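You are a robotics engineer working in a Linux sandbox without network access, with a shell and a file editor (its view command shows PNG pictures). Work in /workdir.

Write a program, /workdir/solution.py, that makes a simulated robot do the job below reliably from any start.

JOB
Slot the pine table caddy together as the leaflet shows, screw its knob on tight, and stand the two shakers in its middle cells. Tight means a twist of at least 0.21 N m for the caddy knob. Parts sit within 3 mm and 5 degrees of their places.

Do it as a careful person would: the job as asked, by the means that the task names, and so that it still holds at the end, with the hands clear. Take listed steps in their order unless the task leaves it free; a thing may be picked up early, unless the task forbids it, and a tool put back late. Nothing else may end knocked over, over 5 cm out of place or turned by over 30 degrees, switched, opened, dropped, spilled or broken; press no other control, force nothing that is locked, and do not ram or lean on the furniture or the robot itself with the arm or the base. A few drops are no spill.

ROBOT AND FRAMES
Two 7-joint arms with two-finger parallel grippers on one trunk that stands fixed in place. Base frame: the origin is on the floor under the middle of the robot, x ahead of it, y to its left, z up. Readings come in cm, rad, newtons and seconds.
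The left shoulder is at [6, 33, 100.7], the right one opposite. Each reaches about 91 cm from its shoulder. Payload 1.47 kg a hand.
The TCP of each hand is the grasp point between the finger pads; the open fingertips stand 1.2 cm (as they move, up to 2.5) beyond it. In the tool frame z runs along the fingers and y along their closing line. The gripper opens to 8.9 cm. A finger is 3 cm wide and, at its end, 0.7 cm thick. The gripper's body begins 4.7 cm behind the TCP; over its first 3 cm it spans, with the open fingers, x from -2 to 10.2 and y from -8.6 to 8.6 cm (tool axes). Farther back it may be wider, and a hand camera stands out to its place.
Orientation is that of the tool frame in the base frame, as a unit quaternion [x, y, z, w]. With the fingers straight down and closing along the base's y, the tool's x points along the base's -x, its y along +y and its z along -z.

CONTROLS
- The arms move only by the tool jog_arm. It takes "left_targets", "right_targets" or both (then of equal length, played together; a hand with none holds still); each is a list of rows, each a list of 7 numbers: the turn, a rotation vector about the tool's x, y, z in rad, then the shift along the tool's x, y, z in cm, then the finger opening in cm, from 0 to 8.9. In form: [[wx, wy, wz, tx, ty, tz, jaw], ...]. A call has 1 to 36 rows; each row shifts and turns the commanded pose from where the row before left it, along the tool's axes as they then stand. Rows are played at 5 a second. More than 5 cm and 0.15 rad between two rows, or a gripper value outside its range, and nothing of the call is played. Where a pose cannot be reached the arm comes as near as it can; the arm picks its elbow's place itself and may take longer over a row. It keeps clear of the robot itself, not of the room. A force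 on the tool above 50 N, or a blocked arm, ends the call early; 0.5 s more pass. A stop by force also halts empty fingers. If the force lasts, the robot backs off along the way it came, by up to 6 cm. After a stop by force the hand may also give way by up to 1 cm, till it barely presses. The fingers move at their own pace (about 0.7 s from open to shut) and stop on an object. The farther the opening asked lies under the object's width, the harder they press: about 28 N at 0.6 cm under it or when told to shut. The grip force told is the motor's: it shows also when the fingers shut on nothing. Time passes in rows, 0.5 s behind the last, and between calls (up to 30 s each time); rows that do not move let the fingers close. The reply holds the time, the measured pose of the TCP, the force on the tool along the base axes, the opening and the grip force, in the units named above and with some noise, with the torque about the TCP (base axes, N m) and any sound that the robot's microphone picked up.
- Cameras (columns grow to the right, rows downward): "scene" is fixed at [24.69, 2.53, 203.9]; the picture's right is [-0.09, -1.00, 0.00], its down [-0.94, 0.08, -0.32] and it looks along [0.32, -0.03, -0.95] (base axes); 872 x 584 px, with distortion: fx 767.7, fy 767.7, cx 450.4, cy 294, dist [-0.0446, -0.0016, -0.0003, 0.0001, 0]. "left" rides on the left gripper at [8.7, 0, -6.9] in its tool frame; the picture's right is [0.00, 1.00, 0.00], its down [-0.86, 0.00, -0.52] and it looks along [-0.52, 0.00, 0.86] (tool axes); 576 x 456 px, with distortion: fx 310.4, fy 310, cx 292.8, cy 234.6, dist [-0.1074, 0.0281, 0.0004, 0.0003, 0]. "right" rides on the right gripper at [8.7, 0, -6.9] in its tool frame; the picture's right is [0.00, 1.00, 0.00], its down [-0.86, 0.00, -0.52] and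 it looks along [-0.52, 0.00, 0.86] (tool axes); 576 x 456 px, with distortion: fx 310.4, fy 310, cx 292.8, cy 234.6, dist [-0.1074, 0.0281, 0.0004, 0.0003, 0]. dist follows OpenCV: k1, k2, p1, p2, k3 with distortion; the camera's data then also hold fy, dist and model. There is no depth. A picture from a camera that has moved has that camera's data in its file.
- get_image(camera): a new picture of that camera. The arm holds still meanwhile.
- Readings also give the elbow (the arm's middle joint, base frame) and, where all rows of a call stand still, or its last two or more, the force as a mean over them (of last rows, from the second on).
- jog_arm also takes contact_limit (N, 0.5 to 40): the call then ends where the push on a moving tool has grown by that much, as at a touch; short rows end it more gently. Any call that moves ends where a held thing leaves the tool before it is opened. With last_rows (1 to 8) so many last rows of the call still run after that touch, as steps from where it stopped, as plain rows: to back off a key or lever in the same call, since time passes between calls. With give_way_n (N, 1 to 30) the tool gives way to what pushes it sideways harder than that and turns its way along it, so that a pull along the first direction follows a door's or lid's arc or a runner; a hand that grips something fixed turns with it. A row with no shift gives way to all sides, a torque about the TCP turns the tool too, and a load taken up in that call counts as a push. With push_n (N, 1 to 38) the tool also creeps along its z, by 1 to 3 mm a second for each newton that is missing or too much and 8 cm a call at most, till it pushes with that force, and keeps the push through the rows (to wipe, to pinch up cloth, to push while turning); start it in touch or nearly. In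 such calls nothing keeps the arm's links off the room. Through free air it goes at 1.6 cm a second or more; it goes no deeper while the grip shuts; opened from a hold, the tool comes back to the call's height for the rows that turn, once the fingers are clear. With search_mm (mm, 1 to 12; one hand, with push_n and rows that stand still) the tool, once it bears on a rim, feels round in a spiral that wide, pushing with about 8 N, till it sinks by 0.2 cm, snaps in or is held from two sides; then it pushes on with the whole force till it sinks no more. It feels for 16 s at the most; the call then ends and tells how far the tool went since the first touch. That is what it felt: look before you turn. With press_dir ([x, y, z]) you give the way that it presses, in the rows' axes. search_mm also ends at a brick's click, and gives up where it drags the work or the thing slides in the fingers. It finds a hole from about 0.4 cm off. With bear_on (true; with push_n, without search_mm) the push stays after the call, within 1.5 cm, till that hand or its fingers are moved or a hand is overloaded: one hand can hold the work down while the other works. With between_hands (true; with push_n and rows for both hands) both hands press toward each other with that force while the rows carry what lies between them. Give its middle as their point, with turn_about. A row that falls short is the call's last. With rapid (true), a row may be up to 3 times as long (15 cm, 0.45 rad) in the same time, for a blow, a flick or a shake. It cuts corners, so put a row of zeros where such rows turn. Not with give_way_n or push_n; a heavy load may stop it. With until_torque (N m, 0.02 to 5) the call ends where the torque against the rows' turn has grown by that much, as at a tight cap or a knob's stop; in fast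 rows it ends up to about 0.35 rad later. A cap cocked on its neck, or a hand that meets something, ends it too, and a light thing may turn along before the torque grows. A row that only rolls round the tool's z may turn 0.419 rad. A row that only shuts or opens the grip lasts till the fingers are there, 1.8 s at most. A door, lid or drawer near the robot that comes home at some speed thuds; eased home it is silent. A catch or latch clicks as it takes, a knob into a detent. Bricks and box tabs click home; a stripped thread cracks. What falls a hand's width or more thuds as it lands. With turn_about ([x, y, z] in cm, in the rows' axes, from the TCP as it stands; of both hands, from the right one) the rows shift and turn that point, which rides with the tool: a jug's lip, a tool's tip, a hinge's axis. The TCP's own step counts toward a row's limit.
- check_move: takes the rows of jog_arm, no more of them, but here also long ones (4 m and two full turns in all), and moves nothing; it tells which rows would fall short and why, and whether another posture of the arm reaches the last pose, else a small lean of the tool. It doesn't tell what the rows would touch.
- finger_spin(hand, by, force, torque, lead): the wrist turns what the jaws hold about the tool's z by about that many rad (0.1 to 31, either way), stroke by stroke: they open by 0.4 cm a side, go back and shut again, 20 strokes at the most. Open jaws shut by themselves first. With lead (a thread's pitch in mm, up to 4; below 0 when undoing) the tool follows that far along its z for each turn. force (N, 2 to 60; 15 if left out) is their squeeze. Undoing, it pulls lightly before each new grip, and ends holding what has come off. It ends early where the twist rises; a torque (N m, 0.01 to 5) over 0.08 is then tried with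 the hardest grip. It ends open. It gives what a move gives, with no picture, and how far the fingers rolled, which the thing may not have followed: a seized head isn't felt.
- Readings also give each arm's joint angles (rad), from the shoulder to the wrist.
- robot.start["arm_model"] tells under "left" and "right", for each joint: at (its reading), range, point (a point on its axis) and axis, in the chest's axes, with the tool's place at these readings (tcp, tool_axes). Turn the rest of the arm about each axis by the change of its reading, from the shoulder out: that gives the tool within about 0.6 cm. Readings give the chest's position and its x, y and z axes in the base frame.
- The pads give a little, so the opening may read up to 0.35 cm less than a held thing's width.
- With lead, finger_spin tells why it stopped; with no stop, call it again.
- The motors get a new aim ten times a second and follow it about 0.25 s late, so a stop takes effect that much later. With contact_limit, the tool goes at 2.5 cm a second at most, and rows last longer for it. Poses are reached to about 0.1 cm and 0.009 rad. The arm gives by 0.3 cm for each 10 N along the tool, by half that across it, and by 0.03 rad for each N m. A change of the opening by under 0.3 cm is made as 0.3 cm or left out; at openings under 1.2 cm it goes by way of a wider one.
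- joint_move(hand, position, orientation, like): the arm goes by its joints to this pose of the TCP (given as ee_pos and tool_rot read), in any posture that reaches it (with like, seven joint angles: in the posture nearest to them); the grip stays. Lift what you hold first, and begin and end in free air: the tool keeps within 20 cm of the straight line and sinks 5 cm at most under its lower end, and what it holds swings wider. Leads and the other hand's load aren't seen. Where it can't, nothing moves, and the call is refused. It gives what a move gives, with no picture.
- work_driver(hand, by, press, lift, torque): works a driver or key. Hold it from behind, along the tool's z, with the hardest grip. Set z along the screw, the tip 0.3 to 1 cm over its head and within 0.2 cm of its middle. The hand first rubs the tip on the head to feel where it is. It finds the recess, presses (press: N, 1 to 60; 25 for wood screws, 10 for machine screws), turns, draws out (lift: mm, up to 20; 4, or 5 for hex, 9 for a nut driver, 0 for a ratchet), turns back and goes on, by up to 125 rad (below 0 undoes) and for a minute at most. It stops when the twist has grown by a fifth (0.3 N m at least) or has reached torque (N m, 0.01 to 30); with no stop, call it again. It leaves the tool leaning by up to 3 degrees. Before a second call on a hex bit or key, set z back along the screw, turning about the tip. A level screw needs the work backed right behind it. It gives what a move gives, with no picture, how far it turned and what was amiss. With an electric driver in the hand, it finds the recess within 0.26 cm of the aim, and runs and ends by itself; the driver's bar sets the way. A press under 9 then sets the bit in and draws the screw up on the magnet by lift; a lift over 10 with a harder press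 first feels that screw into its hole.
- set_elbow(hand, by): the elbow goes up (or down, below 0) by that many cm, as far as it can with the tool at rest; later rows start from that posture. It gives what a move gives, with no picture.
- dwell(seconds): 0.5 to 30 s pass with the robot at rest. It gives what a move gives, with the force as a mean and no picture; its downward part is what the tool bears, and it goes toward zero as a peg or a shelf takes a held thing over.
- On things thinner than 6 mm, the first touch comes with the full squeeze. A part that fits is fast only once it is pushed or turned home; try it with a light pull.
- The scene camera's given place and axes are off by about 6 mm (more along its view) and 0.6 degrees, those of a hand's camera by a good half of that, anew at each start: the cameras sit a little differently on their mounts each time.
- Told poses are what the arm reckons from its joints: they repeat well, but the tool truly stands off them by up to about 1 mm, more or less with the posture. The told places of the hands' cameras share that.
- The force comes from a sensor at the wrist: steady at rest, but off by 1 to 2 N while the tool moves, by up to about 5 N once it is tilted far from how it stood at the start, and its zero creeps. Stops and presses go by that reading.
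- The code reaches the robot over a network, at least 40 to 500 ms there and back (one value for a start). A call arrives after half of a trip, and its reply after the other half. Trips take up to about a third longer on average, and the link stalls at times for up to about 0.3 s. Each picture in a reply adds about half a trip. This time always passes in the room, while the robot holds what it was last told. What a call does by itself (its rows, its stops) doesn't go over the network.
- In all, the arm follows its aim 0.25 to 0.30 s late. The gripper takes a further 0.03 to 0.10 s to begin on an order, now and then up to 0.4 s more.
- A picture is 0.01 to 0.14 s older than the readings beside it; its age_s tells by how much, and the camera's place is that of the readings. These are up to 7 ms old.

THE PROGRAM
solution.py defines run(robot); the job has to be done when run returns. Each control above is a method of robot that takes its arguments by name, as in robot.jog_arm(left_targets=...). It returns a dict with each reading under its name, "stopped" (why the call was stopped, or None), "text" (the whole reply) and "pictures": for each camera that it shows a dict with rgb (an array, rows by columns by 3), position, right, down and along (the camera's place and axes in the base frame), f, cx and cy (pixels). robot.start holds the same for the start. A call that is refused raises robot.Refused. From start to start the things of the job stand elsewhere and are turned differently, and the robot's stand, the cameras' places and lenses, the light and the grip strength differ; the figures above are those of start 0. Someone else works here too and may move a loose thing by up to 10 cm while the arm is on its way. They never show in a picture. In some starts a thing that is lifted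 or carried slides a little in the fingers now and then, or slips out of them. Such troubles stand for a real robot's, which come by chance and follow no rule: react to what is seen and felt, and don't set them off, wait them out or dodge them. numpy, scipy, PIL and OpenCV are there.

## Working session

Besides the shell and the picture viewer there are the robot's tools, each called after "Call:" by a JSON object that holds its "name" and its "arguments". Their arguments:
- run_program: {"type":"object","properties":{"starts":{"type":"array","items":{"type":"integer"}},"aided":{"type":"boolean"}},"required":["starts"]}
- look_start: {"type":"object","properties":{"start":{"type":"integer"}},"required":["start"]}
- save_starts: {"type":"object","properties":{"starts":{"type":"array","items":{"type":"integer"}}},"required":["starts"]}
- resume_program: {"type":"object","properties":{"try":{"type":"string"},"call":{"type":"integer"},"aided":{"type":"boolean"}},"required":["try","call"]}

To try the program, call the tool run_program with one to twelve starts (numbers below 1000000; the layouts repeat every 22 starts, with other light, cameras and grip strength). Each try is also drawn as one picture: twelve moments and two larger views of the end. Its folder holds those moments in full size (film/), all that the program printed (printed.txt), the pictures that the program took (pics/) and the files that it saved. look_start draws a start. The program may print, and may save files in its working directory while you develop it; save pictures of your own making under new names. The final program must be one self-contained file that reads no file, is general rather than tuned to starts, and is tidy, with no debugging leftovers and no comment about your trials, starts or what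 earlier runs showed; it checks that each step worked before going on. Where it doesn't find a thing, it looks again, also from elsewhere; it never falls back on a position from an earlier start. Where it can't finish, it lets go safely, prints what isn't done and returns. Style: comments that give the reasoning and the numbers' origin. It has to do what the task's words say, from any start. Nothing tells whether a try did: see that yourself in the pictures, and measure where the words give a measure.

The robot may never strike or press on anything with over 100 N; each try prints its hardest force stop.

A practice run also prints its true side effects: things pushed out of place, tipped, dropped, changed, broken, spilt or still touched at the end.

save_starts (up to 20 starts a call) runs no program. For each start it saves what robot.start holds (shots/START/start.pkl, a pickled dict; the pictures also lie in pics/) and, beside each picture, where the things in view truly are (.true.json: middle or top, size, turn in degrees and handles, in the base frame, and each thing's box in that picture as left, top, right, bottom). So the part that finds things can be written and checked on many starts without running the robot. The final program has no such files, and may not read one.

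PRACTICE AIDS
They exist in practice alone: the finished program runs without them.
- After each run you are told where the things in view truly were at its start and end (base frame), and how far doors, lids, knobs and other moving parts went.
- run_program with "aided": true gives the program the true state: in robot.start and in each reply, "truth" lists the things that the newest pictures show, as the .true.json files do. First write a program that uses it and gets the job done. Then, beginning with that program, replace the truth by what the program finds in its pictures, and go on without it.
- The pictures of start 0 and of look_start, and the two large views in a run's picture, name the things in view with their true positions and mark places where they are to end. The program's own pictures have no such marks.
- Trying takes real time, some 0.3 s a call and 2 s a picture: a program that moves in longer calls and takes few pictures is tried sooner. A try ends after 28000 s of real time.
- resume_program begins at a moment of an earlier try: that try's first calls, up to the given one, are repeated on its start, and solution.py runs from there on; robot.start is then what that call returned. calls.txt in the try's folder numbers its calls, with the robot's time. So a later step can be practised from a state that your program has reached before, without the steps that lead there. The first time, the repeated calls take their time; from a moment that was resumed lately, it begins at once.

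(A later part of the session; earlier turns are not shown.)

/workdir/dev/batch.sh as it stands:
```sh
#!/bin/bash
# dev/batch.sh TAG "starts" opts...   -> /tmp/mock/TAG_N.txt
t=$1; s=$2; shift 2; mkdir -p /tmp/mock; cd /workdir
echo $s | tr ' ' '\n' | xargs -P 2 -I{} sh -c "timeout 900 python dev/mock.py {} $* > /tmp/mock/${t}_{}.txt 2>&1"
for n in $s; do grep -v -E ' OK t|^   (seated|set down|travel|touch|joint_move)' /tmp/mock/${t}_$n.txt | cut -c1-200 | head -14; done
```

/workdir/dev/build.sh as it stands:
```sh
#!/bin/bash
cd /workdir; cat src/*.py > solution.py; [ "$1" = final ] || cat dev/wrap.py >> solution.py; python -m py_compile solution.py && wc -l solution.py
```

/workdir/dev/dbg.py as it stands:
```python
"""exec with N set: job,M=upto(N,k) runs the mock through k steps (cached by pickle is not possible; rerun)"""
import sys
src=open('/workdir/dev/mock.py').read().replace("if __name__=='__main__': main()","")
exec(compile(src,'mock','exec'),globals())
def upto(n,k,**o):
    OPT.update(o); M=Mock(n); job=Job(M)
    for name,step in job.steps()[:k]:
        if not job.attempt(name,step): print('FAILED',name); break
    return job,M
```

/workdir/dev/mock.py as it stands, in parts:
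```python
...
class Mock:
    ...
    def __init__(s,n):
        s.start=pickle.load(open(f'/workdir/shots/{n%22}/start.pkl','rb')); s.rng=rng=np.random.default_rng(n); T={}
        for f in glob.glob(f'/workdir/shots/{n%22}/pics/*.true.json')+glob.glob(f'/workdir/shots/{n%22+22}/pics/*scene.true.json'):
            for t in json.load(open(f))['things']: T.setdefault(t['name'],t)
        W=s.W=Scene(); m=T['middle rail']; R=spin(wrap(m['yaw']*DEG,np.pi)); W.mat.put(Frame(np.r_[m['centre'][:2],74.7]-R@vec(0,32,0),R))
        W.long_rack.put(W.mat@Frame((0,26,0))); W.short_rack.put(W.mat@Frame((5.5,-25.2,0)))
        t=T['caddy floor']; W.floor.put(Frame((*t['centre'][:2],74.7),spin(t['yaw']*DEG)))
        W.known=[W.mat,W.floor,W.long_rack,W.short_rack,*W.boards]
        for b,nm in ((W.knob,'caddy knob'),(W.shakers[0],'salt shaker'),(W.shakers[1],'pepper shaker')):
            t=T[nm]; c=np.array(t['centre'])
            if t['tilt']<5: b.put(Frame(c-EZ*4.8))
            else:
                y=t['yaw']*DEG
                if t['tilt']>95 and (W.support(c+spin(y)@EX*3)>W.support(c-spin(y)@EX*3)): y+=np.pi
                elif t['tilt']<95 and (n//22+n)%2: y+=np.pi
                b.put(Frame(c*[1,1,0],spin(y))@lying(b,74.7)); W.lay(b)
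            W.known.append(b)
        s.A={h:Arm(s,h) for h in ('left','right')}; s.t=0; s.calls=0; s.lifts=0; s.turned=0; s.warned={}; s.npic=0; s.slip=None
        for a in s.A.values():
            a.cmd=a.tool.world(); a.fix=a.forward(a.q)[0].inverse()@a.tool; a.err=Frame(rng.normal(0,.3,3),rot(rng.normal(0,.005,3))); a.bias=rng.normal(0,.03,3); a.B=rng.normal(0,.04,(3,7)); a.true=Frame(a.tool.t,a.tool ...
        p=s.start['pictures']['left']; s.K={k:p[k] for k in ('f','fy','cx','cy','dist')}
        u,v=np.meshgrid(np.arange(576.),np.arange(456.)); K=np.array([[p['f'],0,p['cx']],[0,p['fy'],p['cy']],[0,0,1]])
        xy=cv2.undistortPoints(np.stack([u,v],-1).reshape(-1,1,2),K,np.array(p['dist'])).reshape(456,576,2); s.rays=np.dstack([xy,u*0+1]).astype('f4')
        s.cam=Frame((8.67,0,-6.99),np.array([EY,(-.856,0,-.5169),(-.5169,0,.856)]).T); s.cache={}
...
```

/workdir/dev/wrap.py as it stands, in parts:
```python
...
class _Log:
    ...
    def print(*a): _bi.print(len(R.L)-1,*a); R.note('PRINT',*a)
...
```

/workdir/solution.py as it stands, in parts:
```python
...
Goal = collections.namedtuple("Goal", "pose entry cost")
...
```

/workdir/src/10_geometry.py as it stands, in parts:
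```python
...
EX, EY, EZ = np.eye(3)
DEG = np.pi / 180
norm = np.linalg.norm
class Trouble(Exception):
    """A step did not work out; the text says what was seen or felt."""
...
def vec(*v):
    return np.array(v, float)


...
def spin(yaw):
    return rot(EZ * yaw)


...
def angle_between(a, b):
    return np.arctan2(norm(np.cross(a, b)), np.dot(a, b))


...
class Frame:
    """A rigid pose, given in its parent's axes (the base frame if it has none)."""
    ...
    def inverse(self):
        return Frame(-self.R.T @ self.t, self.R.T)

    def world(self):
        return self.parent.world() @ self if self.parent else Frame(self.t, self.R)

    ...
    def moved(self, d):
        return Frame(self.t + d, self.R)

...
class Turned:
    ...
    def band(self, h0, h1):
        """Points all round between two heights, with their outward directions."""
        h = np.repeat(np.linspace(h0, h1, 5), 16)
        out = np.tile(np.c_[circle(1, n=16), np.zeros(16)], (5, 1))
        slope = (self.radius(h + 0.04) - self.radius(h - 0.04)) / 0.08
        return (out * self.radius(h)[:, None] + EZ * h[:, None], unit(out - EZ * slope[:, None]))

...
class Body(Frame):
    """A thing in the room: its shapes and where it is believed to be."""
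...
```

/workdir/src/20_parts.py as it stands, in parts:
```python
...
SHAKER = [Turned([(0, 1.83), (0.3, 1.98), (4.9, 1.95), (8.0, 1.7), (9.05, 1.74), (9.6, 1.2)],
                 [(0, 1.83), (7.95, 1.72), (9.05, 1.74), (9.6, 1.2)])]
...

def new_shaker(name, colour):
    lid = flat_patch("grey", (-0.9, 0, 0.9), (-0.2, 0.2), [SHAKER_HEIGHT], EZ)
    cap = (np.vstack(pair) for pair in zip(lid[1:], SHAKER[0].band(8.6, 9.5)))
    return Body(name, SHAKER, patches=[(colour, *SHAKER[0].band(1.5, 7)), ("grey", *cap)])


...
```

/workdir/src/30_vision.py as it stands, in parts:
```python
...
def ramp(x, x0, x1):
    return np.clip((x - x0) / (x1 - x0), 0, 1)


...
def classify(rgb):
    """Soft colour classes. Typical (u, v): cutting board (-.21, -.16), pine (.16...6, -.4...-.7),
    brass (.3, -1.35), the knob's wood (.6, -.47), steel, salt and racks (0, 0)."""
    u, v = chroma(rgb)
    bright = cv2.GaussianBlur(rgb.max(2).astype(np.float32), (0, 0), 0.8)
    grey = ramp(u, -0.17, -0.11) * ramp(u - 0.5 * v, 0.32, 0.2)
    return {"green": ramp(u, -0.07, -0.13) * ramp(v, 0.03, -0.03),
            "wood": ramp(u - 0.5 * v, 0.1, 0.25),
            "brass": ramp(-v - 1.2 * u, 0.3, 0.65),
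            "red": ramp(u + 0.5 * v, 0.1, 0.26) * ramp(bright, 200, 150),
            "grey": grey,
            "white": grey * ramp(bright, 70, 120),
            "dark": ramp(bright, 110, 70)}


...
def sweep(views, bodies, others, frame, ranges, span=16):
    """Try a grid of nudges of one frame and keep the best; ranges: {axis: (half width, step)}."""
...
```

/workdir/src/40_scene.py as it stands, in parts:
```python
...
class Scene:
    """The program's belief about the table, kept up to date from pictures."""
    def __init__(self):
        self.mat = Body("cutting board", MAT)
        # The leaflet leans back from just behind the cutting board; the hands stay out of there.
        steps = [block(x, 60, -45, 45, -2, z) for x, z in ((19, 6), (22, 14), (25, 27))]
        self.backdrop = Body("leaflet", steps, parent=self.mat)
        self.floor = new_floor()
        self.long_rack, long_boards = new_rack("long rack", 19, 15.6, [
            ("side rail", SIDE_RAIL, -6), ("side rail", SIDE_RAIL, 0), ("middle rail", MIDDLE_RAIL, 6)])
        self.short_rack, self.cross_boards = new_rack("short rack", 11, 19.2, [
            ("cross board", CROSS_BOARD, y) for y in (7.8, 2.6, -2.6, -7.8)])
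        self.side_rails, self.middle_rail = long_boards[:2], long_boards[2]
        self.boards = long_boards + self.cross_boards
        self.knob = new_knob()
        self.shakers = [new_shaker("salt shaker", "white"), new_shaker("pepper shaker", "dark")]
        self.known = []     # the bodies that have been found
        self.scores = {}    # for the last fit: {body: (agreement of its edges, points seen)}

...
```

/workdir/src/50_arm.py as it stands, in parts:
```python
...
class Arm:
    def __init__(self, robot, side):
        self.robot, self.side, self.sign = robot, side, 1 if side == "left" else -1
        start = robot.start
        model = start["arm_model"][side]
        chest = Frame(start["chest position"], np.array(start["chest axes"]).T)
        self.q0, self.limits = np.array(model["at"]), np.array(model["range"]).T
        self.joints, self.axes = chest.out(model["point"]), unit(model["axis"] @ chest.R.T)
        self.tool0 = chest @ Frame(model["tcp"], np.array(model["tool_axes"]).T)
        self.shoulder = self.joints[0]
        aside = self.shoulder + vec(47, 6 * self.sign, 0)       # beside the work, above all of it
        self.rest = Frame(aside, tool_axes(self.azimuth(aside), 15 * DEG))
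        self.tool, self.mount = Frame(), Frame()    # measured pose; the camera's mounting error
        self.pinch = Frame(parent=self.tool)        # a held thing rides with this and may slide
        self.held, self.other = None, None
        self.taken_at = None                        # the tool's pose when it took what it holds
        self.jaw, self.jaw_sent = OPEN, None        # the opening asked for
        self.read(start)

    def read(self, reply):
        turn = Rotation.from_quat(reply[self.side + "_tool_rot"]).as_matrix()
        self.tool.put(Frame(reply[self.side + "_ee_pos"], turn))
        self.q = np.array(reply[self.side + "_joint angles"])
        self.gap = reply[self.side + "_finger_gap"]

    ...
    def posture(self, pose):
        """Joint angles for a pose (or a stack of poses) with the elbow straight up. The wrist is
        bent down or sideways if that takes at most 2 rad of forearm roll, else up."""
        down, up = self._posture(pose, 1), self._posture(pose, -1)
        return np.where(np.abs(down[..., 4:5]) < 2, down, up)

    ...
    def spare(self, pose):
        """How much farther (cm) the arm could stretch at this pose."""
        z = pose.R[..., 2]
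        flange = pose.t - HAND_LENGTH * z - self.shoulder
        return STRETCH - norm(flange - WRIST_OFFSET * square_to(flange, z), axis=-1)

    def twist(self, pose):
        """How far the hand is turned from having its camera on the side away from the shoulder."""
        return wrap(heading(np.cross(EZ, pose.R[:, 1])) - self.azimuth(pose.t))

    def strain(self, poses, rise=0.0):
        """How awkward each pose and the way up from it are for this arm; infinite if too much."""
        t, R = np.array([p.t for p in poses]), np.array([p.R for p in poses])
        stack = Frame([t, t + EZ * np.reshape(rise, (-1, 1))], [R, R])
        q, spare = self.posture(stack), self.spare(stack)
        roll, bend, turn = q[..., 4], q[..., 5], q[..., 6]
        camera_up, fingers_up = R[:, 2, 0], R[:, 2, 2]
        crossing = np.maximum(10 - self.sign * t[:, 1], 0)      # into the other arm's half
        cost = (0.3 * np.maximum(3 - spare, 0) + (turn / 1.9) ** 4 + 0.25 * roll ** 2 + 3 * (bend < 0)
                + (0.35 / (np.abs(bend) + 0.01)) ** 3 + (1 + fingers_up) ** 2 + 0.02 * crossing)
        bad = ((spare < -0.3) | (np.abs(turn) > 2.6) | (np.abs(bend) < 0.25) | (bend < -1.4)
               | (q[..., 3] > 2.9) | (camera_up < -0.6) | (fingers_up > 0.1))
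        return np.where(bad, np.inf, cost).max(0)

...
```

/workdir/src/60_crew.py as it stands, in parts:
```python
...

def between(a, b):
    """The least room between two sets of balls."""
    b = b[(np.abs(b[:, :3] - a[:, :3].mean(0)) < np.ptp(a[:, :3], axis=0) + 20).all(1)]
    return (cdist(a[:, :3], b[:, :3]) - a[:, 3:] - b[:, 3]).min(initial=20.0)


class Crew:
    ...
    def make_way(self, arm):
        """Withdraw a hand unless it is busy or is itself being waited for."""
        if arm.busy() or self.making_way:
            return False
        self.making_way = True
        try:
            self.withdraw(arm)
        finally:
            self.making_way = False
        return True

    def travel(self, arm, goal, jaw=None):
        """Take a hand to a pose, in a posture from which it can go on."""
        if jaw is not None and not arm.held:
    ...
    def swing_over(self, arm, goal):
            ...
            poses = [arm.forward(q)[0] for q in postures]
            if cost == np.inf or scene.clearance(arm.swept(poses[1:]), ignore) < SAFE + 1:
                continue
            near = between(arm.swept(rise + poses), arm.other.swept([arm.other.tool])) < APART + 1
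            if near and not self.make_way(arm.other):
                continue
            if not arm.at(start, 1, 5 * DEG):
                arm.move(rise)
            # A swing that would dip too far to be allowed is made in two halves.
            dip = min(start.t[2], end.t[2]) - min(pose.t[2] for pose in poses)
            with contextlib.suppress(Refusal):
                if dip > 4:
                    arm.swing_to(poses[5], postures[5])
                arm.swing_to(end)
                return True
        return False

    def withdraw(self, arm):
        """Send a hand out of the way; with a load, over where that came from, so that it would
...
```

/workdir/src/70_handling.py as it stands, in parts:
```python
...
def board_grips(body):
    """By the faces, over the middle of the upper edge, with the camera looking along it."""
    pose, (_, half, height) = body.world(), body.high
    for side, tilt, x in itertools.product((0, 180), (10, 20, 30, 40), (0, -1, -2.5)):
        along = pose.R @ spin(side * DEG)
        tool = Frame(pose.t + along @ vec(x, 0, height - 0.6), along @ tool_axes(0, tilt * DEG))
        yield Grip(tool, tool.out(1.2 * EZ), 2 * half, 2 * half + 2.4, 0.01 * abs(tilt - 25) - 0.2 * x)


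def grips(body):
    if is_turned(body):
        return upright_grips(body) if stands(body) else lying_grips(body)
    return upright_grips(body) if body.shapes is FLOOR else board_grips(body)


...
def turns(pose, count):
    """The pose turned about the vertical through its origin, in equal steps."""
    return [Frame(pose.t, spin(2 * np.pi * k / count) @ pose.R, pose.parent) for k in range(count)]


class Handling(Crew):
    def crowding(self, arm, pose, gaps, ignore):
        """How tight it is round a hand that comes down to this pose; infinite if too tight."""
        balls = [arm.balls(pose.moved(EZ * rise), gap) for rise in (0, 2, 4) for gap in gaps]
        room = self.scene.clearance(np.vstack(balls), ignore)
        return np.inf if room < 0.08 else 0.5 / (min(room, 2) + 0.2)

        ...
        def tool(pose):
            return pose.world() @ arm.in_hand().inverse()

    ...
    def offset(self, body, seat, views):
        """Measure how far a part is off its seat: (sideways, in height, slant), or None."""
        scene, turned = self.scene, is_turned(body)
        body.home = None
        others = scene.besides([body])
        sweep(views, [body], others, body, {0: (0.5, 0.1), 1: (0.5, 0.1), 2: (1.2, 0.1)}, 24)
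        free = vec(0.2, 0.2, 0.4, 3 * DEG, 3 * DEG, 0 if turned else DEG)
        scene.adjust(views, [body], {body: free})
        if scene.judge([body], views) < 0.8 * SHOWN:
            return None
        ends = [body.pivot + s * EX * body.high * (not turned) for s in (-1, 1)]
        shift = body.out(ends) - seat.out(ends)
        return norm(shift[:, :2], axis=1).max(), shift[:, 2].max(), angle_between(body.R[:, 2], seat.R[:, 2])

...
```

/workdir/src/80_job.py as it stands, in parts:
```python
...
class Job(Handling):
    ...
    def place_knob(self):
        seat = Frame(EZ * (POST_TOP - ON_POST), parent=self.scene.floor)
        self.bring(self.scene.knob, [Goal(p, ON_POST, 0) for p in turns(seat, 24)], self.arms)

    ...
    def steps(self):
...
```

```bash
cd /workdir; python - <<'E'
import re
p='src/20_parts.py'; s=open(p).read()
s=s.replace('''def new_shaker(name, colour):
''','''def new_shaker():
    """Salt and pepper look the same from above and may go into either cell."""
''').replace('''Body(name, SHAKER, patches=[(colour, *SHAKER[0].band(1.5, 7)), ("grey", *cap)])''','''Body("shaker", SHAKER, patches=[("spice", *SHAKER[0].band(1.5, 7)), ("grey", *cap)])''')
open(p,'w').write(s)
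p='src/30_vision.py'; s=open(p).read()
s=s.replace('''            "white": grey * ramp(bright, 70, 120),
''','''            "spice": np.maximum(grey, ramp(bright, 110, 70)),
''')
open(p,'w').write(s)
p='src/40_scene.py'; s=open(p).read()
s=s.replace('''[new_shaker("salt shaker", "white"), new_shaker("pepper shaker", "dark")]''','''[new_shaker(), new_shaker()]''')
open(p,'w').write(s)
p='dev/mock.py'; s=open(p).read()
s=s.replace("W=s.W=Scene(); m=T","W=s.W=Scene(); W.shakers[0].name,W.shakers[1].name='salt shaker','pepper shaker'; m=T")
open(p,'w').write(s)
E
grep -n "white" src/*.py
cat > /tmp/d3.py <<'E'
exec(open('/workdir/dev/dbg.py').read())
job,M=upto(3,9)
tr=job.travel
def travel(arm,goal,jaw=None): print('   travel',M.calls,arm.side,goal.t,'twist %.0f tilt %.0f'%(arm.twist(goal)/DEG,angle_between(goal.R[:,2],-EZ)/DEG),arm.held and arm.held.name); tr(arm,goal,jaw)
job.travel=travel
try: job.place_knob()
except Trouble:
    import traceback; traceback.print_exc()
for a in job.arms: print(a.side,a.tool.t,a.q,a.held and a.held.name)
E
cat > /tmp/d10.py <<'E'
exec(open('/workdir/dev/dbg.py').read())
job,M=upto(10,4)
S=job.scene; b=S.cross_boards[0]; print(b.world().t,S.floor.t)
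seat=Frame((10.2,0,1.4),spin(np.pi/2),S.floor); goals=[Goal(p,4.6,0) for p in turns(seat,2)]
for arm in job.arms:
  for g in grips(b):
    ih=g.pose.inverse()@b.world()
    ps=[G.pose.world()@ih.inverse() for G in goals]
    print(arm.side,g.pose.t,'tilt %.0f'%(angle_between(g.pose.R[:,2],-EZ)/DEG),arm.strain([g.pose],3),job.crowding(arm,g.pose,(g.width,g.opening),[b]),arm.strain(ps,5.6),[round(float(arm.spare(p.moved(5.6*EZ))),1) for p in ps],arm.posture(ps[0]),arm.posture(ps[1]))
E
(python /tmp/d3.py > /tmp/o3.txt 2>&1 &) ; python /tmp/d10.py | grep right; sleep 15; cat /tmp/o3.txt | grep -v seated
```

```text
src/30_vision.py:23:def white_balance(rgb):
src/30_vision.py:60:        self.gain, self._colours = white_balance(self.rgb), None
right [ 73.26 -18.63  80.58] tilt 10 [inf] 0.38087601289940715 [inf inf] [-12.0, -5.9] [ 0.75  1.31  0.    0.4   0.12  1.56 -2.37] [ 0.82  1.33  0.    0.4  -0.14  1.3   0.89]
right [ 74.26 -18.66  80.58] tilt 10 [inf] 0.3809660137314321 [inf inf] [-12.7, -5.3] [ 0.74  1.31  0.    0.4   0.12  1.56 -2.38] [ 0.83  1.33  0.    0.4  -0.14  1.3   0.9 ]
right [ 75.76 -18.72  80.57] tilt 10 [inf] 0.3811010947595823 [inf inf] [-13.7, -4.3] [ 0.73  1.31  0.    0.4   0.12  1.56 -2.39] [ 0.85  1.33  0.    0.4  -0.14  1.31  0.91]
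right [ 73.26 -18.63  80.58] tilt 20 [inf] 0.4239144762365512 [inf inf] [-15.1, -3.2] [ 0.71  1.32  0.    0.4   0.24  1.68 -2.4 ] [ 0.86  1.35  0.    0.4  -0.29  1.18  0.98]
right [ 74.26 -18.66  80.58] tilt 20 [inf] 0.42423403672125887 [inf inf] [-15.8, -2.6] [ 0.7   1.32  0.    0.4   0.23  1.68 -2.41] [ 0.87  1.35  0.    0.4  -0.29  1.18  0.99]
right [ 75.76 -18.72  80.57] tilt 20 [inf] 0.424714202736091 [inf inf] [-16.9, -1.7] [ 0.69  1.32  0.    0.4   0.23  1.69 -2.42] [ 0.88  1.25  0.    0.58 -0.31  1.11  1.03]
right [ 73.26 -18.63  80.58] tilt 30 [inf] 0.5333446782671971 [inf inf] [-18.1, -0.8] [ 0.68  1.33  0.    0.4   0.34  1.81 -2.41] [ 0.88  1.2   0.    0.73 -0.51  0.94  1.17]
right [ 74.26 -18.66  80.58] tilt 30 [inf] 0.5338262446378678 [ inf 1.87] [-18.9, -0.2] [ 0.67  1.33  0.    0.4   0.34  1.81 -2.42] [ 0.89  1.15  0.    0.82 -0.53  0.91  1.2 ]
right [ 75.76 -18.72  80.57] tilt 30 [inf] 0.5345500502695518 [ inf 1.65] [-20.0, 0.7] [ 0.66  1.33  0.    0.4   0.34  1.81 -2.43] [ 0.91  1.09  0.    0.93 -0.55  0.88  1.25]
right [ 73.26 -18.63  80.58] tilt 40 [inf] 0.9101597046592835 [inf 1.8] [-21.0, 1.2] [ 0.65  1.35  0.    0.4   0.45  1.93 -2.42] [ 0.9   1.11  0.    0.94 -0.8   0.8   1.43]
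right [ 74.26 -18.66  80.58] tilt 40 [inf] inf [ inf 1.67] [-21.8, 1.8] [ 0.64  1.35  0.    0.4   0.44  1.94 -2.42] [ 0.91  1.08  0.    1.   -0.82  0.79  1.46]
right [ 75.76 -18.72  80.57] tilt 40 [inf] inf [ inf 1.48] [-23.0, 2.6] [ 0.63  1.35  0.    0.4   0.44  1.94 -2.43] [ 0.93  1.04  0.    1.07 -0.84  0.78  1.51]
right [ 73.26 -18.63  80.58] tilt 10 [0.09] 0.3807353218031856 [inf inf] [-5.9, -12.0] [ 0.82  1.33  0.    0.4  -0.14  1.3   0.89] [ 0.75  1.31  0.    0.4   0.12  1.56 -2.37]
right [ 72.26 -18.6   80.58] tilt 10 [0.1] 0.38064542992434225 [inf inf] [-5.3, -12.7] [ 0.83  1.33  0.    0.4  -0.14  1.3   0.9 ] [ 0.74  1.31  0.    0.4   0.12  1.56 -2.38]
right [ 70.76 -18.55  80.58] tilt 10 [0.11] 0.3805106716661638 [inf inf] [-4.3, -13.7] [ 0.85  1.33  0.    0.4  -0.14  1.31  0.91] [ 0.73  1.31  0.    0.4   0.12  1.56 -2.39]
right [ 73.26 -18.63  80.58] tilt 20 [0.37] 0.4229716080118261 [inf inf] [-3.2, -15.1] [ 0.86  1.35  0.    0.4  -0.29  1.18  0.98] [ 0.71  1.32  0.    0.4   0.24  1.68 -2.4 ]
right [ 72.26 -18.6   80.58] tilt 20 [0.42] 0.4226537809965845 [inf inf] [-2.6, -15.8] [ 0.87  1.35  0.    0.4  -0.29  1.18  0.99] [ 0.7   1.32  0.    0.4   0.23  1.68 -2.41]
right [ 70.76 -18.55  80.58] tilt 20 [0.51] 0.42217785735208035 [inf inf] [-1.7, -16.9] [ 0.88  1.25  0.    0.58 -0.31  1.11  1.03] [ 0.69  1.32  0.    0.4   0.23  1.69 -2.42]
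right [ 73.26 -18.63  80.58] tilt 30 [inf] 0.531513453030528 [inf inf] [-0.8, -18.1] [ 0.88  1.2   0.    0.73 -0.51  0.94  1.17] [ 0.68  1.33  0.    0.4   0.34  1.81 -2.41]
right [ 72.26 -18.6   80.58] tilt 30 [inf] 0.5310356021200989 [1.87  inf] [-0.2, -18.9] [ 0.89  1.15  0.    0.82 -0.53  0.91  1.2 ] [ 0.67  1.33  0.    0.4   0.34  1.81 -2.42]
right [ 70.76 -18.55  80.58] tilt 30 [inf] 0.5303202619667658 [1.65  inf] [0.7, -20.0] [ 0.91  1.09  0.    0.93 -0.55  0.88  1.25] [ 0.66  1.33  0.    0.4   0.34  1.81 -2.43]
right [ 73.26 -18.63  80.58] tilt 40 [inf] 0.7530169054548206 [1.8 inf] [1.2, -21.0] [ 0.9   1.11  0.    0.94 -0.8   0.8   1.43] [ 0.65  1.35  0.    0.4   0.45  1.93 -2.42]
right [ 72.26 -18.6   80.58] tilt 40 [inf] 0.7521452552943733 [1.67  inf] [1.8, -21.8] [ 0.91  1.08  0.    1.   -0.82  0.79  1.46] [ 0.64  1.35  0.    0.4   0.44  1.94 -2.42]
right [ 70.76 -18.55  80.58] tilt 40 [inf] 0.7508410187346439 [1.48  inf] [2.6, -23.0] [ 0.93  1.04  0.    1.07 -0.84  0.78  1.51] [ 0.63  1.35  0.    0.4   0.44  1.94 -2.43]
```

```bash
cd /workdir; sleep 10; cat /tmp/o3.txt | grep -v seated | cut -c1-200
```

```text
Traceback (most recent call last):
  File "/tmp/d3.py", line 6, in <module>
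    try: job.place_knob()
         ~~~~~~~~~~~~~~^^
  File "/workdir/src/80_job.py", line 130, in place_knob
    self.bring(self.scene.knob, [Goal(p, ON_POST, 0) for p in turns(seat, 24)], self.arms)
    ~~~~~~~~~~^^^^^^^^^^^^^^^^^^^^^^^^^^^^^^^^^^^^^^^^^^^^^^^^^^^^^^^^^^^^^^^^^^^^^^^^^^^^
  File "/workdir/src/80_job.py", line 123, in bring
    if self.fit_in(body, goals, **options):
       ~~~~~~~~~~~^^^^^^^^^^^^^^^^^^^^^^^^
  File "/workdir/src/70_handling.py", line 301, in fit_in
    self.travel(arm, arm.leaned(tool(over(goal.entry + 2.2, 4))))
    ~~~~~~~~~~~^^^^^^^^^^^^^^^^^^^^^^^^^^^^^^^^^^^^^^^^^^^^^^^^^^
  File "/tmp/d3.py", line 4, in travel
    def travel(arm,goal,jaw=None): print('   travel',M.calls,arm.side,goal.t,'twist %.0f tilt %.0f'%(arm.twist(goal)/DEG,angle_between(goal.R[:,2],-EZ)/DEG),arm.held and arm.held.name); tr(arm,goal,ja
                                                                                                                                                                                          ~~^^^^^^^^^^^^
  File "/workdir/src/60_crew.py", line 85, in travel
    over, down = self.free_way(arm, goal)
                 ~~~~~~~~~~~~~^^^^^^^^^^^
  File "/workdir/src/60_crew.py", line 65, in free_way
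    raise Trouble(f"there is no free way for the {arm.side} hand")
Trouble: there is no free way for the left hand
   set down salt shaker [73.45 40.09 73.45] drop -0.05 lean 0.4
   set down caddy floor [61.73  4.14 74.64] drop -0.06 lean 0.1
   travel 190 left [ 54.7  -26.85  82.48] twist -133 tilt 30 None
   travel 190 right [ 53.   -38.99 100.7 ] twist 0 tilt 15 None
   travel 197 left [62.5   5.39 93.8 ] twist -94 tilt 56 knob
   travel 197 right [ 53.   -38.99 100.7 ] twist 0 tilt 15 None
left [ 54.48 -26.78  80.33] [ 0.98  1.08  0.01  0.97 -0.57  0.83 -1.9 ] knob
right [ 53.   -38.99 100.7 ] [-0.01 -0.2  -0.11  2.22 -0.03  0.86  0.02] None
```

```bash
cd /workdir; python - <<'E'
p='src/50_arm.py'; s=open(p).read()
s=s.replace("vec(47, 6 * self.sign, 0)  ","vec(44, 16 * self.sign, 0)")
s=s.replace('''                + (0.35 / (np.abs(bend) + 0.01)) ** 3 + (1 + fingers_up) ** 2 + 0.02 * crossing)
        bad = ((spare < -0.3) | (np.abs(turn) > 2.6) | (np.abs(bend) < 0.25) | (bend < -1.4)
               | (q[..., 3] > 2.9) | (camera_up < -0.6) | (fingers_up > 0.1))''','''                + (0.35 / np.maximum(np.abs(bend), 0.17)) ** 3 + (1 + fingers_up) ** 2 + 0.02 * crossing)
        bad = ((spare < -0.3) | (np.abs(turn) > 2.6) | (np.abs(bend) < 0.12) | (bend < -1.4)
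               | (q[..., 3] > 2.9) | (camera_up < -0.6) | (fingers_up > 0.1))''')
open(p,'w').write(s)
p='src/70_handling.py'; s=open(p).read()
s=s.replace("itertools.product((0, 180), (10, 20, 30, 40), (0, -1, -2.5))","itertools.product((0, 180), range(10, 41, 5), (0, -1, -2.5, -4))")
open(p,'w').write(s)
E
cat > /tmp/d5.py <<'E'
exec(open('/workdir/dev/dbg.py').read())
job,M=upto(5,11,pics='1')
of=job.offset
def offset(body,seat,views):
    r=of(body,seat,views); print('offset',M.calls,r,body.t,job.scene.scores[body]); return r
job.offset=offset
for st in job.steps()[11:]:
    try: st[1]()
    except Trouble as e: print(e); break
E
(python /tmp/d5.py > /tmp/o5.txt 2>&1 &) ; python dev/mock.py 1 v=1 upto=11 | tail -22 | cut -c1-200; sleep 10; tail -8 /tmp/o5.txt
```

```text
   joint_move right
   touch seated
   seated middle rail lateral 0.01 high -0.02 lean 0.2
1 slot in the middle rail OK t 346 calls 193 pics 65 cpu 43 
   travel 193 left [ 50.02  49.02 100.71] twist 0 tilt 15 None
   travel 193 right [ 50.02 -48.98 100.71] twist 0 tilt 15 None
   travel 195 right [ 61.9  -23.9   82.54] twist -9 tilt 20 None
   travel 202 right [62.59  4.56 93.58] twist 71 tilt 66 knob
   travel 203 left [ 45.25   9.3  104.37] twist 21 tilt 40 None
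   touch seated
   seated knob lateral 0.02 high -0.01 lean 0.0
1 put the knob on the post OK t 387 calls 214 pics 72 cpu 47 
   travel 214 left [ 50.02  49.02 100.71] twist 0 tilt 15 None
   travel 215 right [52.15 -4.02 87.46] twist -32 tilt 70 None
   joint_move right
   joint_move right
   travel 223 left [62.06  6.17 95.04] twist 130 tilt 0 None
1 screw the knob tight OK t 505 calls 273 pics 76 cpu 50 
   travel 273 left [ 50.02  49.02 100.71] twist 0 tilt 15 None
   travel 274 right [ 50.02 -48.98 100.71] twist 0 tilt 15 None
   joint_move right
1 END torque 0.32 t 516 jm 7 in caddy 8 [array([-20.91,  -1.21,  -0.  ]), array([-51.36,  -1.87,   0.89])]
```

```bash
cd /workdir; sleep 5; tail -8 /tmp/o5.txt; dev/batch.sh b "3 4 7 10" | grep -v "^   grasp"
```

```text
3 END torque 0.32 t 597 jm 7 in caddy 10 [array([-0.02, -3.54,  1.4 ]), array([0.  , 3.52, 1.4 ])]
4 END torque 0.31 t 614 jm 5 in caddy 10 [array([ 0.01, -3.55,  1.4 ]), array([-0.  ,  3.53,  1.4 ])]
7 END torque 0.31 t 602 jm 7 in caddy 10 [array([-0.  , -3.54,  1.4 ]), array([-0.02,  3.53,  1.4 ])]
   !! call 108 JM path (np.float64(27.042464949737425), array([ 39.81,  19.61, 121.29]))
screw the knob tight: there is no free way for the right hand
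screw the knob tight: there is no free way for the right hand
screw the knob tight: there is no free way for the right hand
screw the knob tight: there is no free way for the right hand
screw the knob tight: there is no free way for the right hand
10 screw the knob tight FAILED t 417 calls 225 pics 75 cpu 81 
10 END torque 0.00 t 417 jm 3 in caddy 8 [array([-42.46,   5.84,  -1.2 ]), array([23.07, -2.69,  0.  ])]
```

```bash
cd /workdir; cat /tmp/o5.txt | tail -8; python dev/mock.py 10 v=1 upto=11 > /tmp/o10.txt; grep -B8 -A3 "JM path" /tmp/o10.txt | cut -c1-150; tail -22 /tmp/o10.txt | cut -c1-150
```

```text
   seated cross board lateral 0.03 high -0.04 lean 0.3
   seated middle rail lateral 0.02 high -0.01 lean 0.0
   seated knob lateral 0.01 high -0.00 lean 0.1
   seated pepper shaker lateral 0.02 high -0.03 lean 0.2
offset 322 (np.float64(0.004321354322401823), np.float64(0.012443686923858444), np.float64(0.002580558199131727)) [-0.01 -3.57  1.41] (np.float64(0.8303712651290686), 271)
   seated salt shaker lateral 0.05 high -0.02 lean 0.2
offset 342 (np.float64(0.11602120714172522), np.float64(0.6288930342880059), np.float64(0.0420626719794231)) [0.07 3.6  2.03] (np.float64(0.7557304776245897), 189)
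the shaker sits 0.6 cm off its place
   travel 92 left [54.63 13.02 83.37] twist -70 tilt 10 side rail
   travel 92 right [ 50.   -48.99 100.71] twist 0 tilt 15 None
   travel 95 right [40.63 21.63 83.81] twist -89 tilt 58 None
   touch seated
   seated side rail lateral 0.01 high -0.01 lean 0.1
10 slot in side rail 2 OK t 207 calls 106 pics 33 cpu 43 
   travel 106 left [ 50.    49.01 100.71] twist 0 tilt 15 None
   travel 107 right [ 69.26 -18.5   85.89] twist -15 tilt 25 None
   !! call 108 JM path (np.float64(27.042464949737425), array([ 39.81,  19.61, 121.29]))
   joint_move right
   travel 115 right [57.76 23.11 88.36] twist -49 tilt 25 cross board
   travel 117 left [53.18 35.32 91.16] twist -58 tilt 48 None
   touch seated
   seated knob lateral 0.02 high -0.03 lean 0.1
10 put the knob on the post OK t 417 calls 225 pics 75 cpu 67 
   travel 225 left [ 50.    49.01 100.71] twist 0 tilt 15 None
   travel 225 right [ 50.   -48.99 100.71] twist 0 tilt 15 None
screw the knob tight: there is no free way for the right hand
   travel 225 left [ 56.64  33.84 107.29] twist -1 tilt 31 None
   travel 225 right [ 50.   -48.99 100.71] twist 0 tilt 15 None
screw the knob tight: there is no free way for the right hand
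   travel 225 left [ 56.64  33.84 107.29] twist -1 tilt 31 None
   travel 225 right [ 50.   -48.99 100.71] twist 0 tilt 15 None
screw the knob tight: there is no free way for the right hand
   travel 225 left [ 56.64  33.84 107.29] twist -1 tilt 31 None
   travel 225 right [ 50.   -48.99 100.71] twist 0 tilt 15 None
screw the knob tight: there is no free way for the right hand
   travel 225 left [ 56.64  33.84 107.29] twist -1 tilt 31 None
   travel 225 right [ 50.   -48.99 100.71] twist 0 tilt 15 None
screw the knob tight: there is no free way for the right hand
10 screw the knob tight FAILED t 417 calls 225 pics 75 cpu 83 
   travel 225 left [ 50.    49.01 100.71] twist 0 tilt 15 None
   travel 225 right [ 50.   -48.99 100.71] twist 0 tilt 15 None
10 END torque 0.00 t 417 jm 3 in caddy 8 [array([-42.46,   5.84,  -1.2 ]), array([23.07, -2.69,  0.  ])]
```

```bash
cd /workdir; python - <<'E'
p='src/60_crew.py'; s=open(p).read()
s=s.replace('''        self.making_way = True
        try:
            self.withdraw(arm)
        finally:
            self.making_way = False
        return True
''','''        self.making_way = True
        try:
            self.withdraw(arm)
            return True
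        except NoWay:
            return False
        finally:
            self.making_way = False
''').replace('''            raise Trouble(f"there is no free way for the {arm.side} hand")''','''            raise NoWay(f"there is no free way for the {arm.side} hand")''').replace('''def between(a, b):''','''class NoWay(Trouble):
    """A hand is boxed in."""


def between(a, b):''')
s=s.replace('''            # A swing that would dip too far to be allowed is made in two halves.
            dip = min(start.t[2], end.t[2]) - min(pose.t[2] for pose in poses)
            with contextlib.suppress(Refusal):
                if dip > 4:''','''            # A swing that would dip or bulge too far to be allowed is made in two halves.
            dip = min(start.t[2], end.t[2]) - min(pose.t[2] for pose in poses)
            with contextlib.suppress(Refusal):
                if dip > 4 or norm(poses[5].t - (start.t + end.t) / 2) > 17:''')
open(p,'w').write(s)
p='src/70_handling.py'; s=open(p).read()
s=s.replace('''        sweep(views, [body], others, body, {0: (0.5, 0.1), 1: (0.5, 0.1), 2: (1.2, 0.1)}, 24)
        free = vec(0.2, 0.2, 0.4, 3 * DEG, 3 * DEG, 0 if turned else DEG)
''','''        rise = 0.1 if body in scene.shakers else 1.2    # a shaker has nothing to be stuck on
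        sweep(views, [body], others, body, {0: (0.5, 0.1), 1: (0.5, 0.1), 2: (rise, 0.1)}, 24)
        free = vec(0.2, 0.2, rise / 3, 3 * DEG, 3 * DEG, 0 if turned else DEG)
''')
open(p,'w').write(s)
E
grep -B6 "put the knob on the post OK" /tmp/o10.txt;  python dev/mock.py 10 v=1 upto=11 > /tmp/o10.txt; grep -A12 -B6 "put the knob on the post OK" /tmp/o10.txt; grep '!!' /tmp/o10.txt
```

```text
   travel 205 left [ 50.    49.01 100.71] twist 0 tilt 15 None
   travel 206 right [ 74.21 -26.09  81.04] twist -6 tilt 0 None
   travel 212 right [60.3  13.46 92.9 ] twist -72 tilt 86 knob
   travel 213 left [52.76  0.47 95.19] twist 90 tilt 48 None
   touch seated
   seated knob lateral 0.02 high -0.03 lean 0.1
10 put the knob on the post OK t 417 calls 225 pics 75 cpu 67 
   travel 206 left [ 50.    49.01 100.71] twist 0 tilt 15 None
   travel 207 right [ 74.21 -26.09  81.04] twist -6 tilt 0 None
   travel 213 right [60.3  13.46 92.9 ] twist -72 tilt 86 knob
   travel 214 left [52.76  0.47 95.19] twist 90 tilt 48 None
   touch seated
   seated knob lateral 0.02 high -0.03 lean 0.1
10 put the knob on the post OK t 421 calls 226 pics 75 cpu 75 
   travel 226 left [ 50.    49.01 100.71] twist 0 tilt 15 None
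   travel 226 right [ 50.   -48.99 100.71] twist 0 tilt 15 None
   travel 228 right [51.09  2.89 87.55] twist -41 tilt 45 None
   travel 233 left [61.42 12.74 95.05] twist 130 tilt 0 None
10 screw the knob tight OK t 539 calls 287 pics 79 cpu 88 
   travel 287 left [ 50.    49.01 100.71] twist 0 tilt 15 None
   travel 288 right [ 50.   -48.99 100.71] twist 0 tilt 15 None
10 END torque 0.32 t 546 jm 4 in caddy 8 [array([-42.46,   5.84,  -1.2 ]), array([23.07, -2.69,  0.  ])]
```

```bash
cd /workdir; dev/build.sh
(nohup sh -c 'for i in $(seq 1 60); do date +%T; free -m | head -2 | tail -1; ps aux --sort=-rss | head -5 | cut -c1-150; sleep 60; done' > /tmp/mon.txt 2>&1 &); (nohup dev/batch.sh c "13 14 15 16 17 18 19 20 21" > /tmp/batch_c.txt 2>&1 &)
```

```text
2321 solution.py
```

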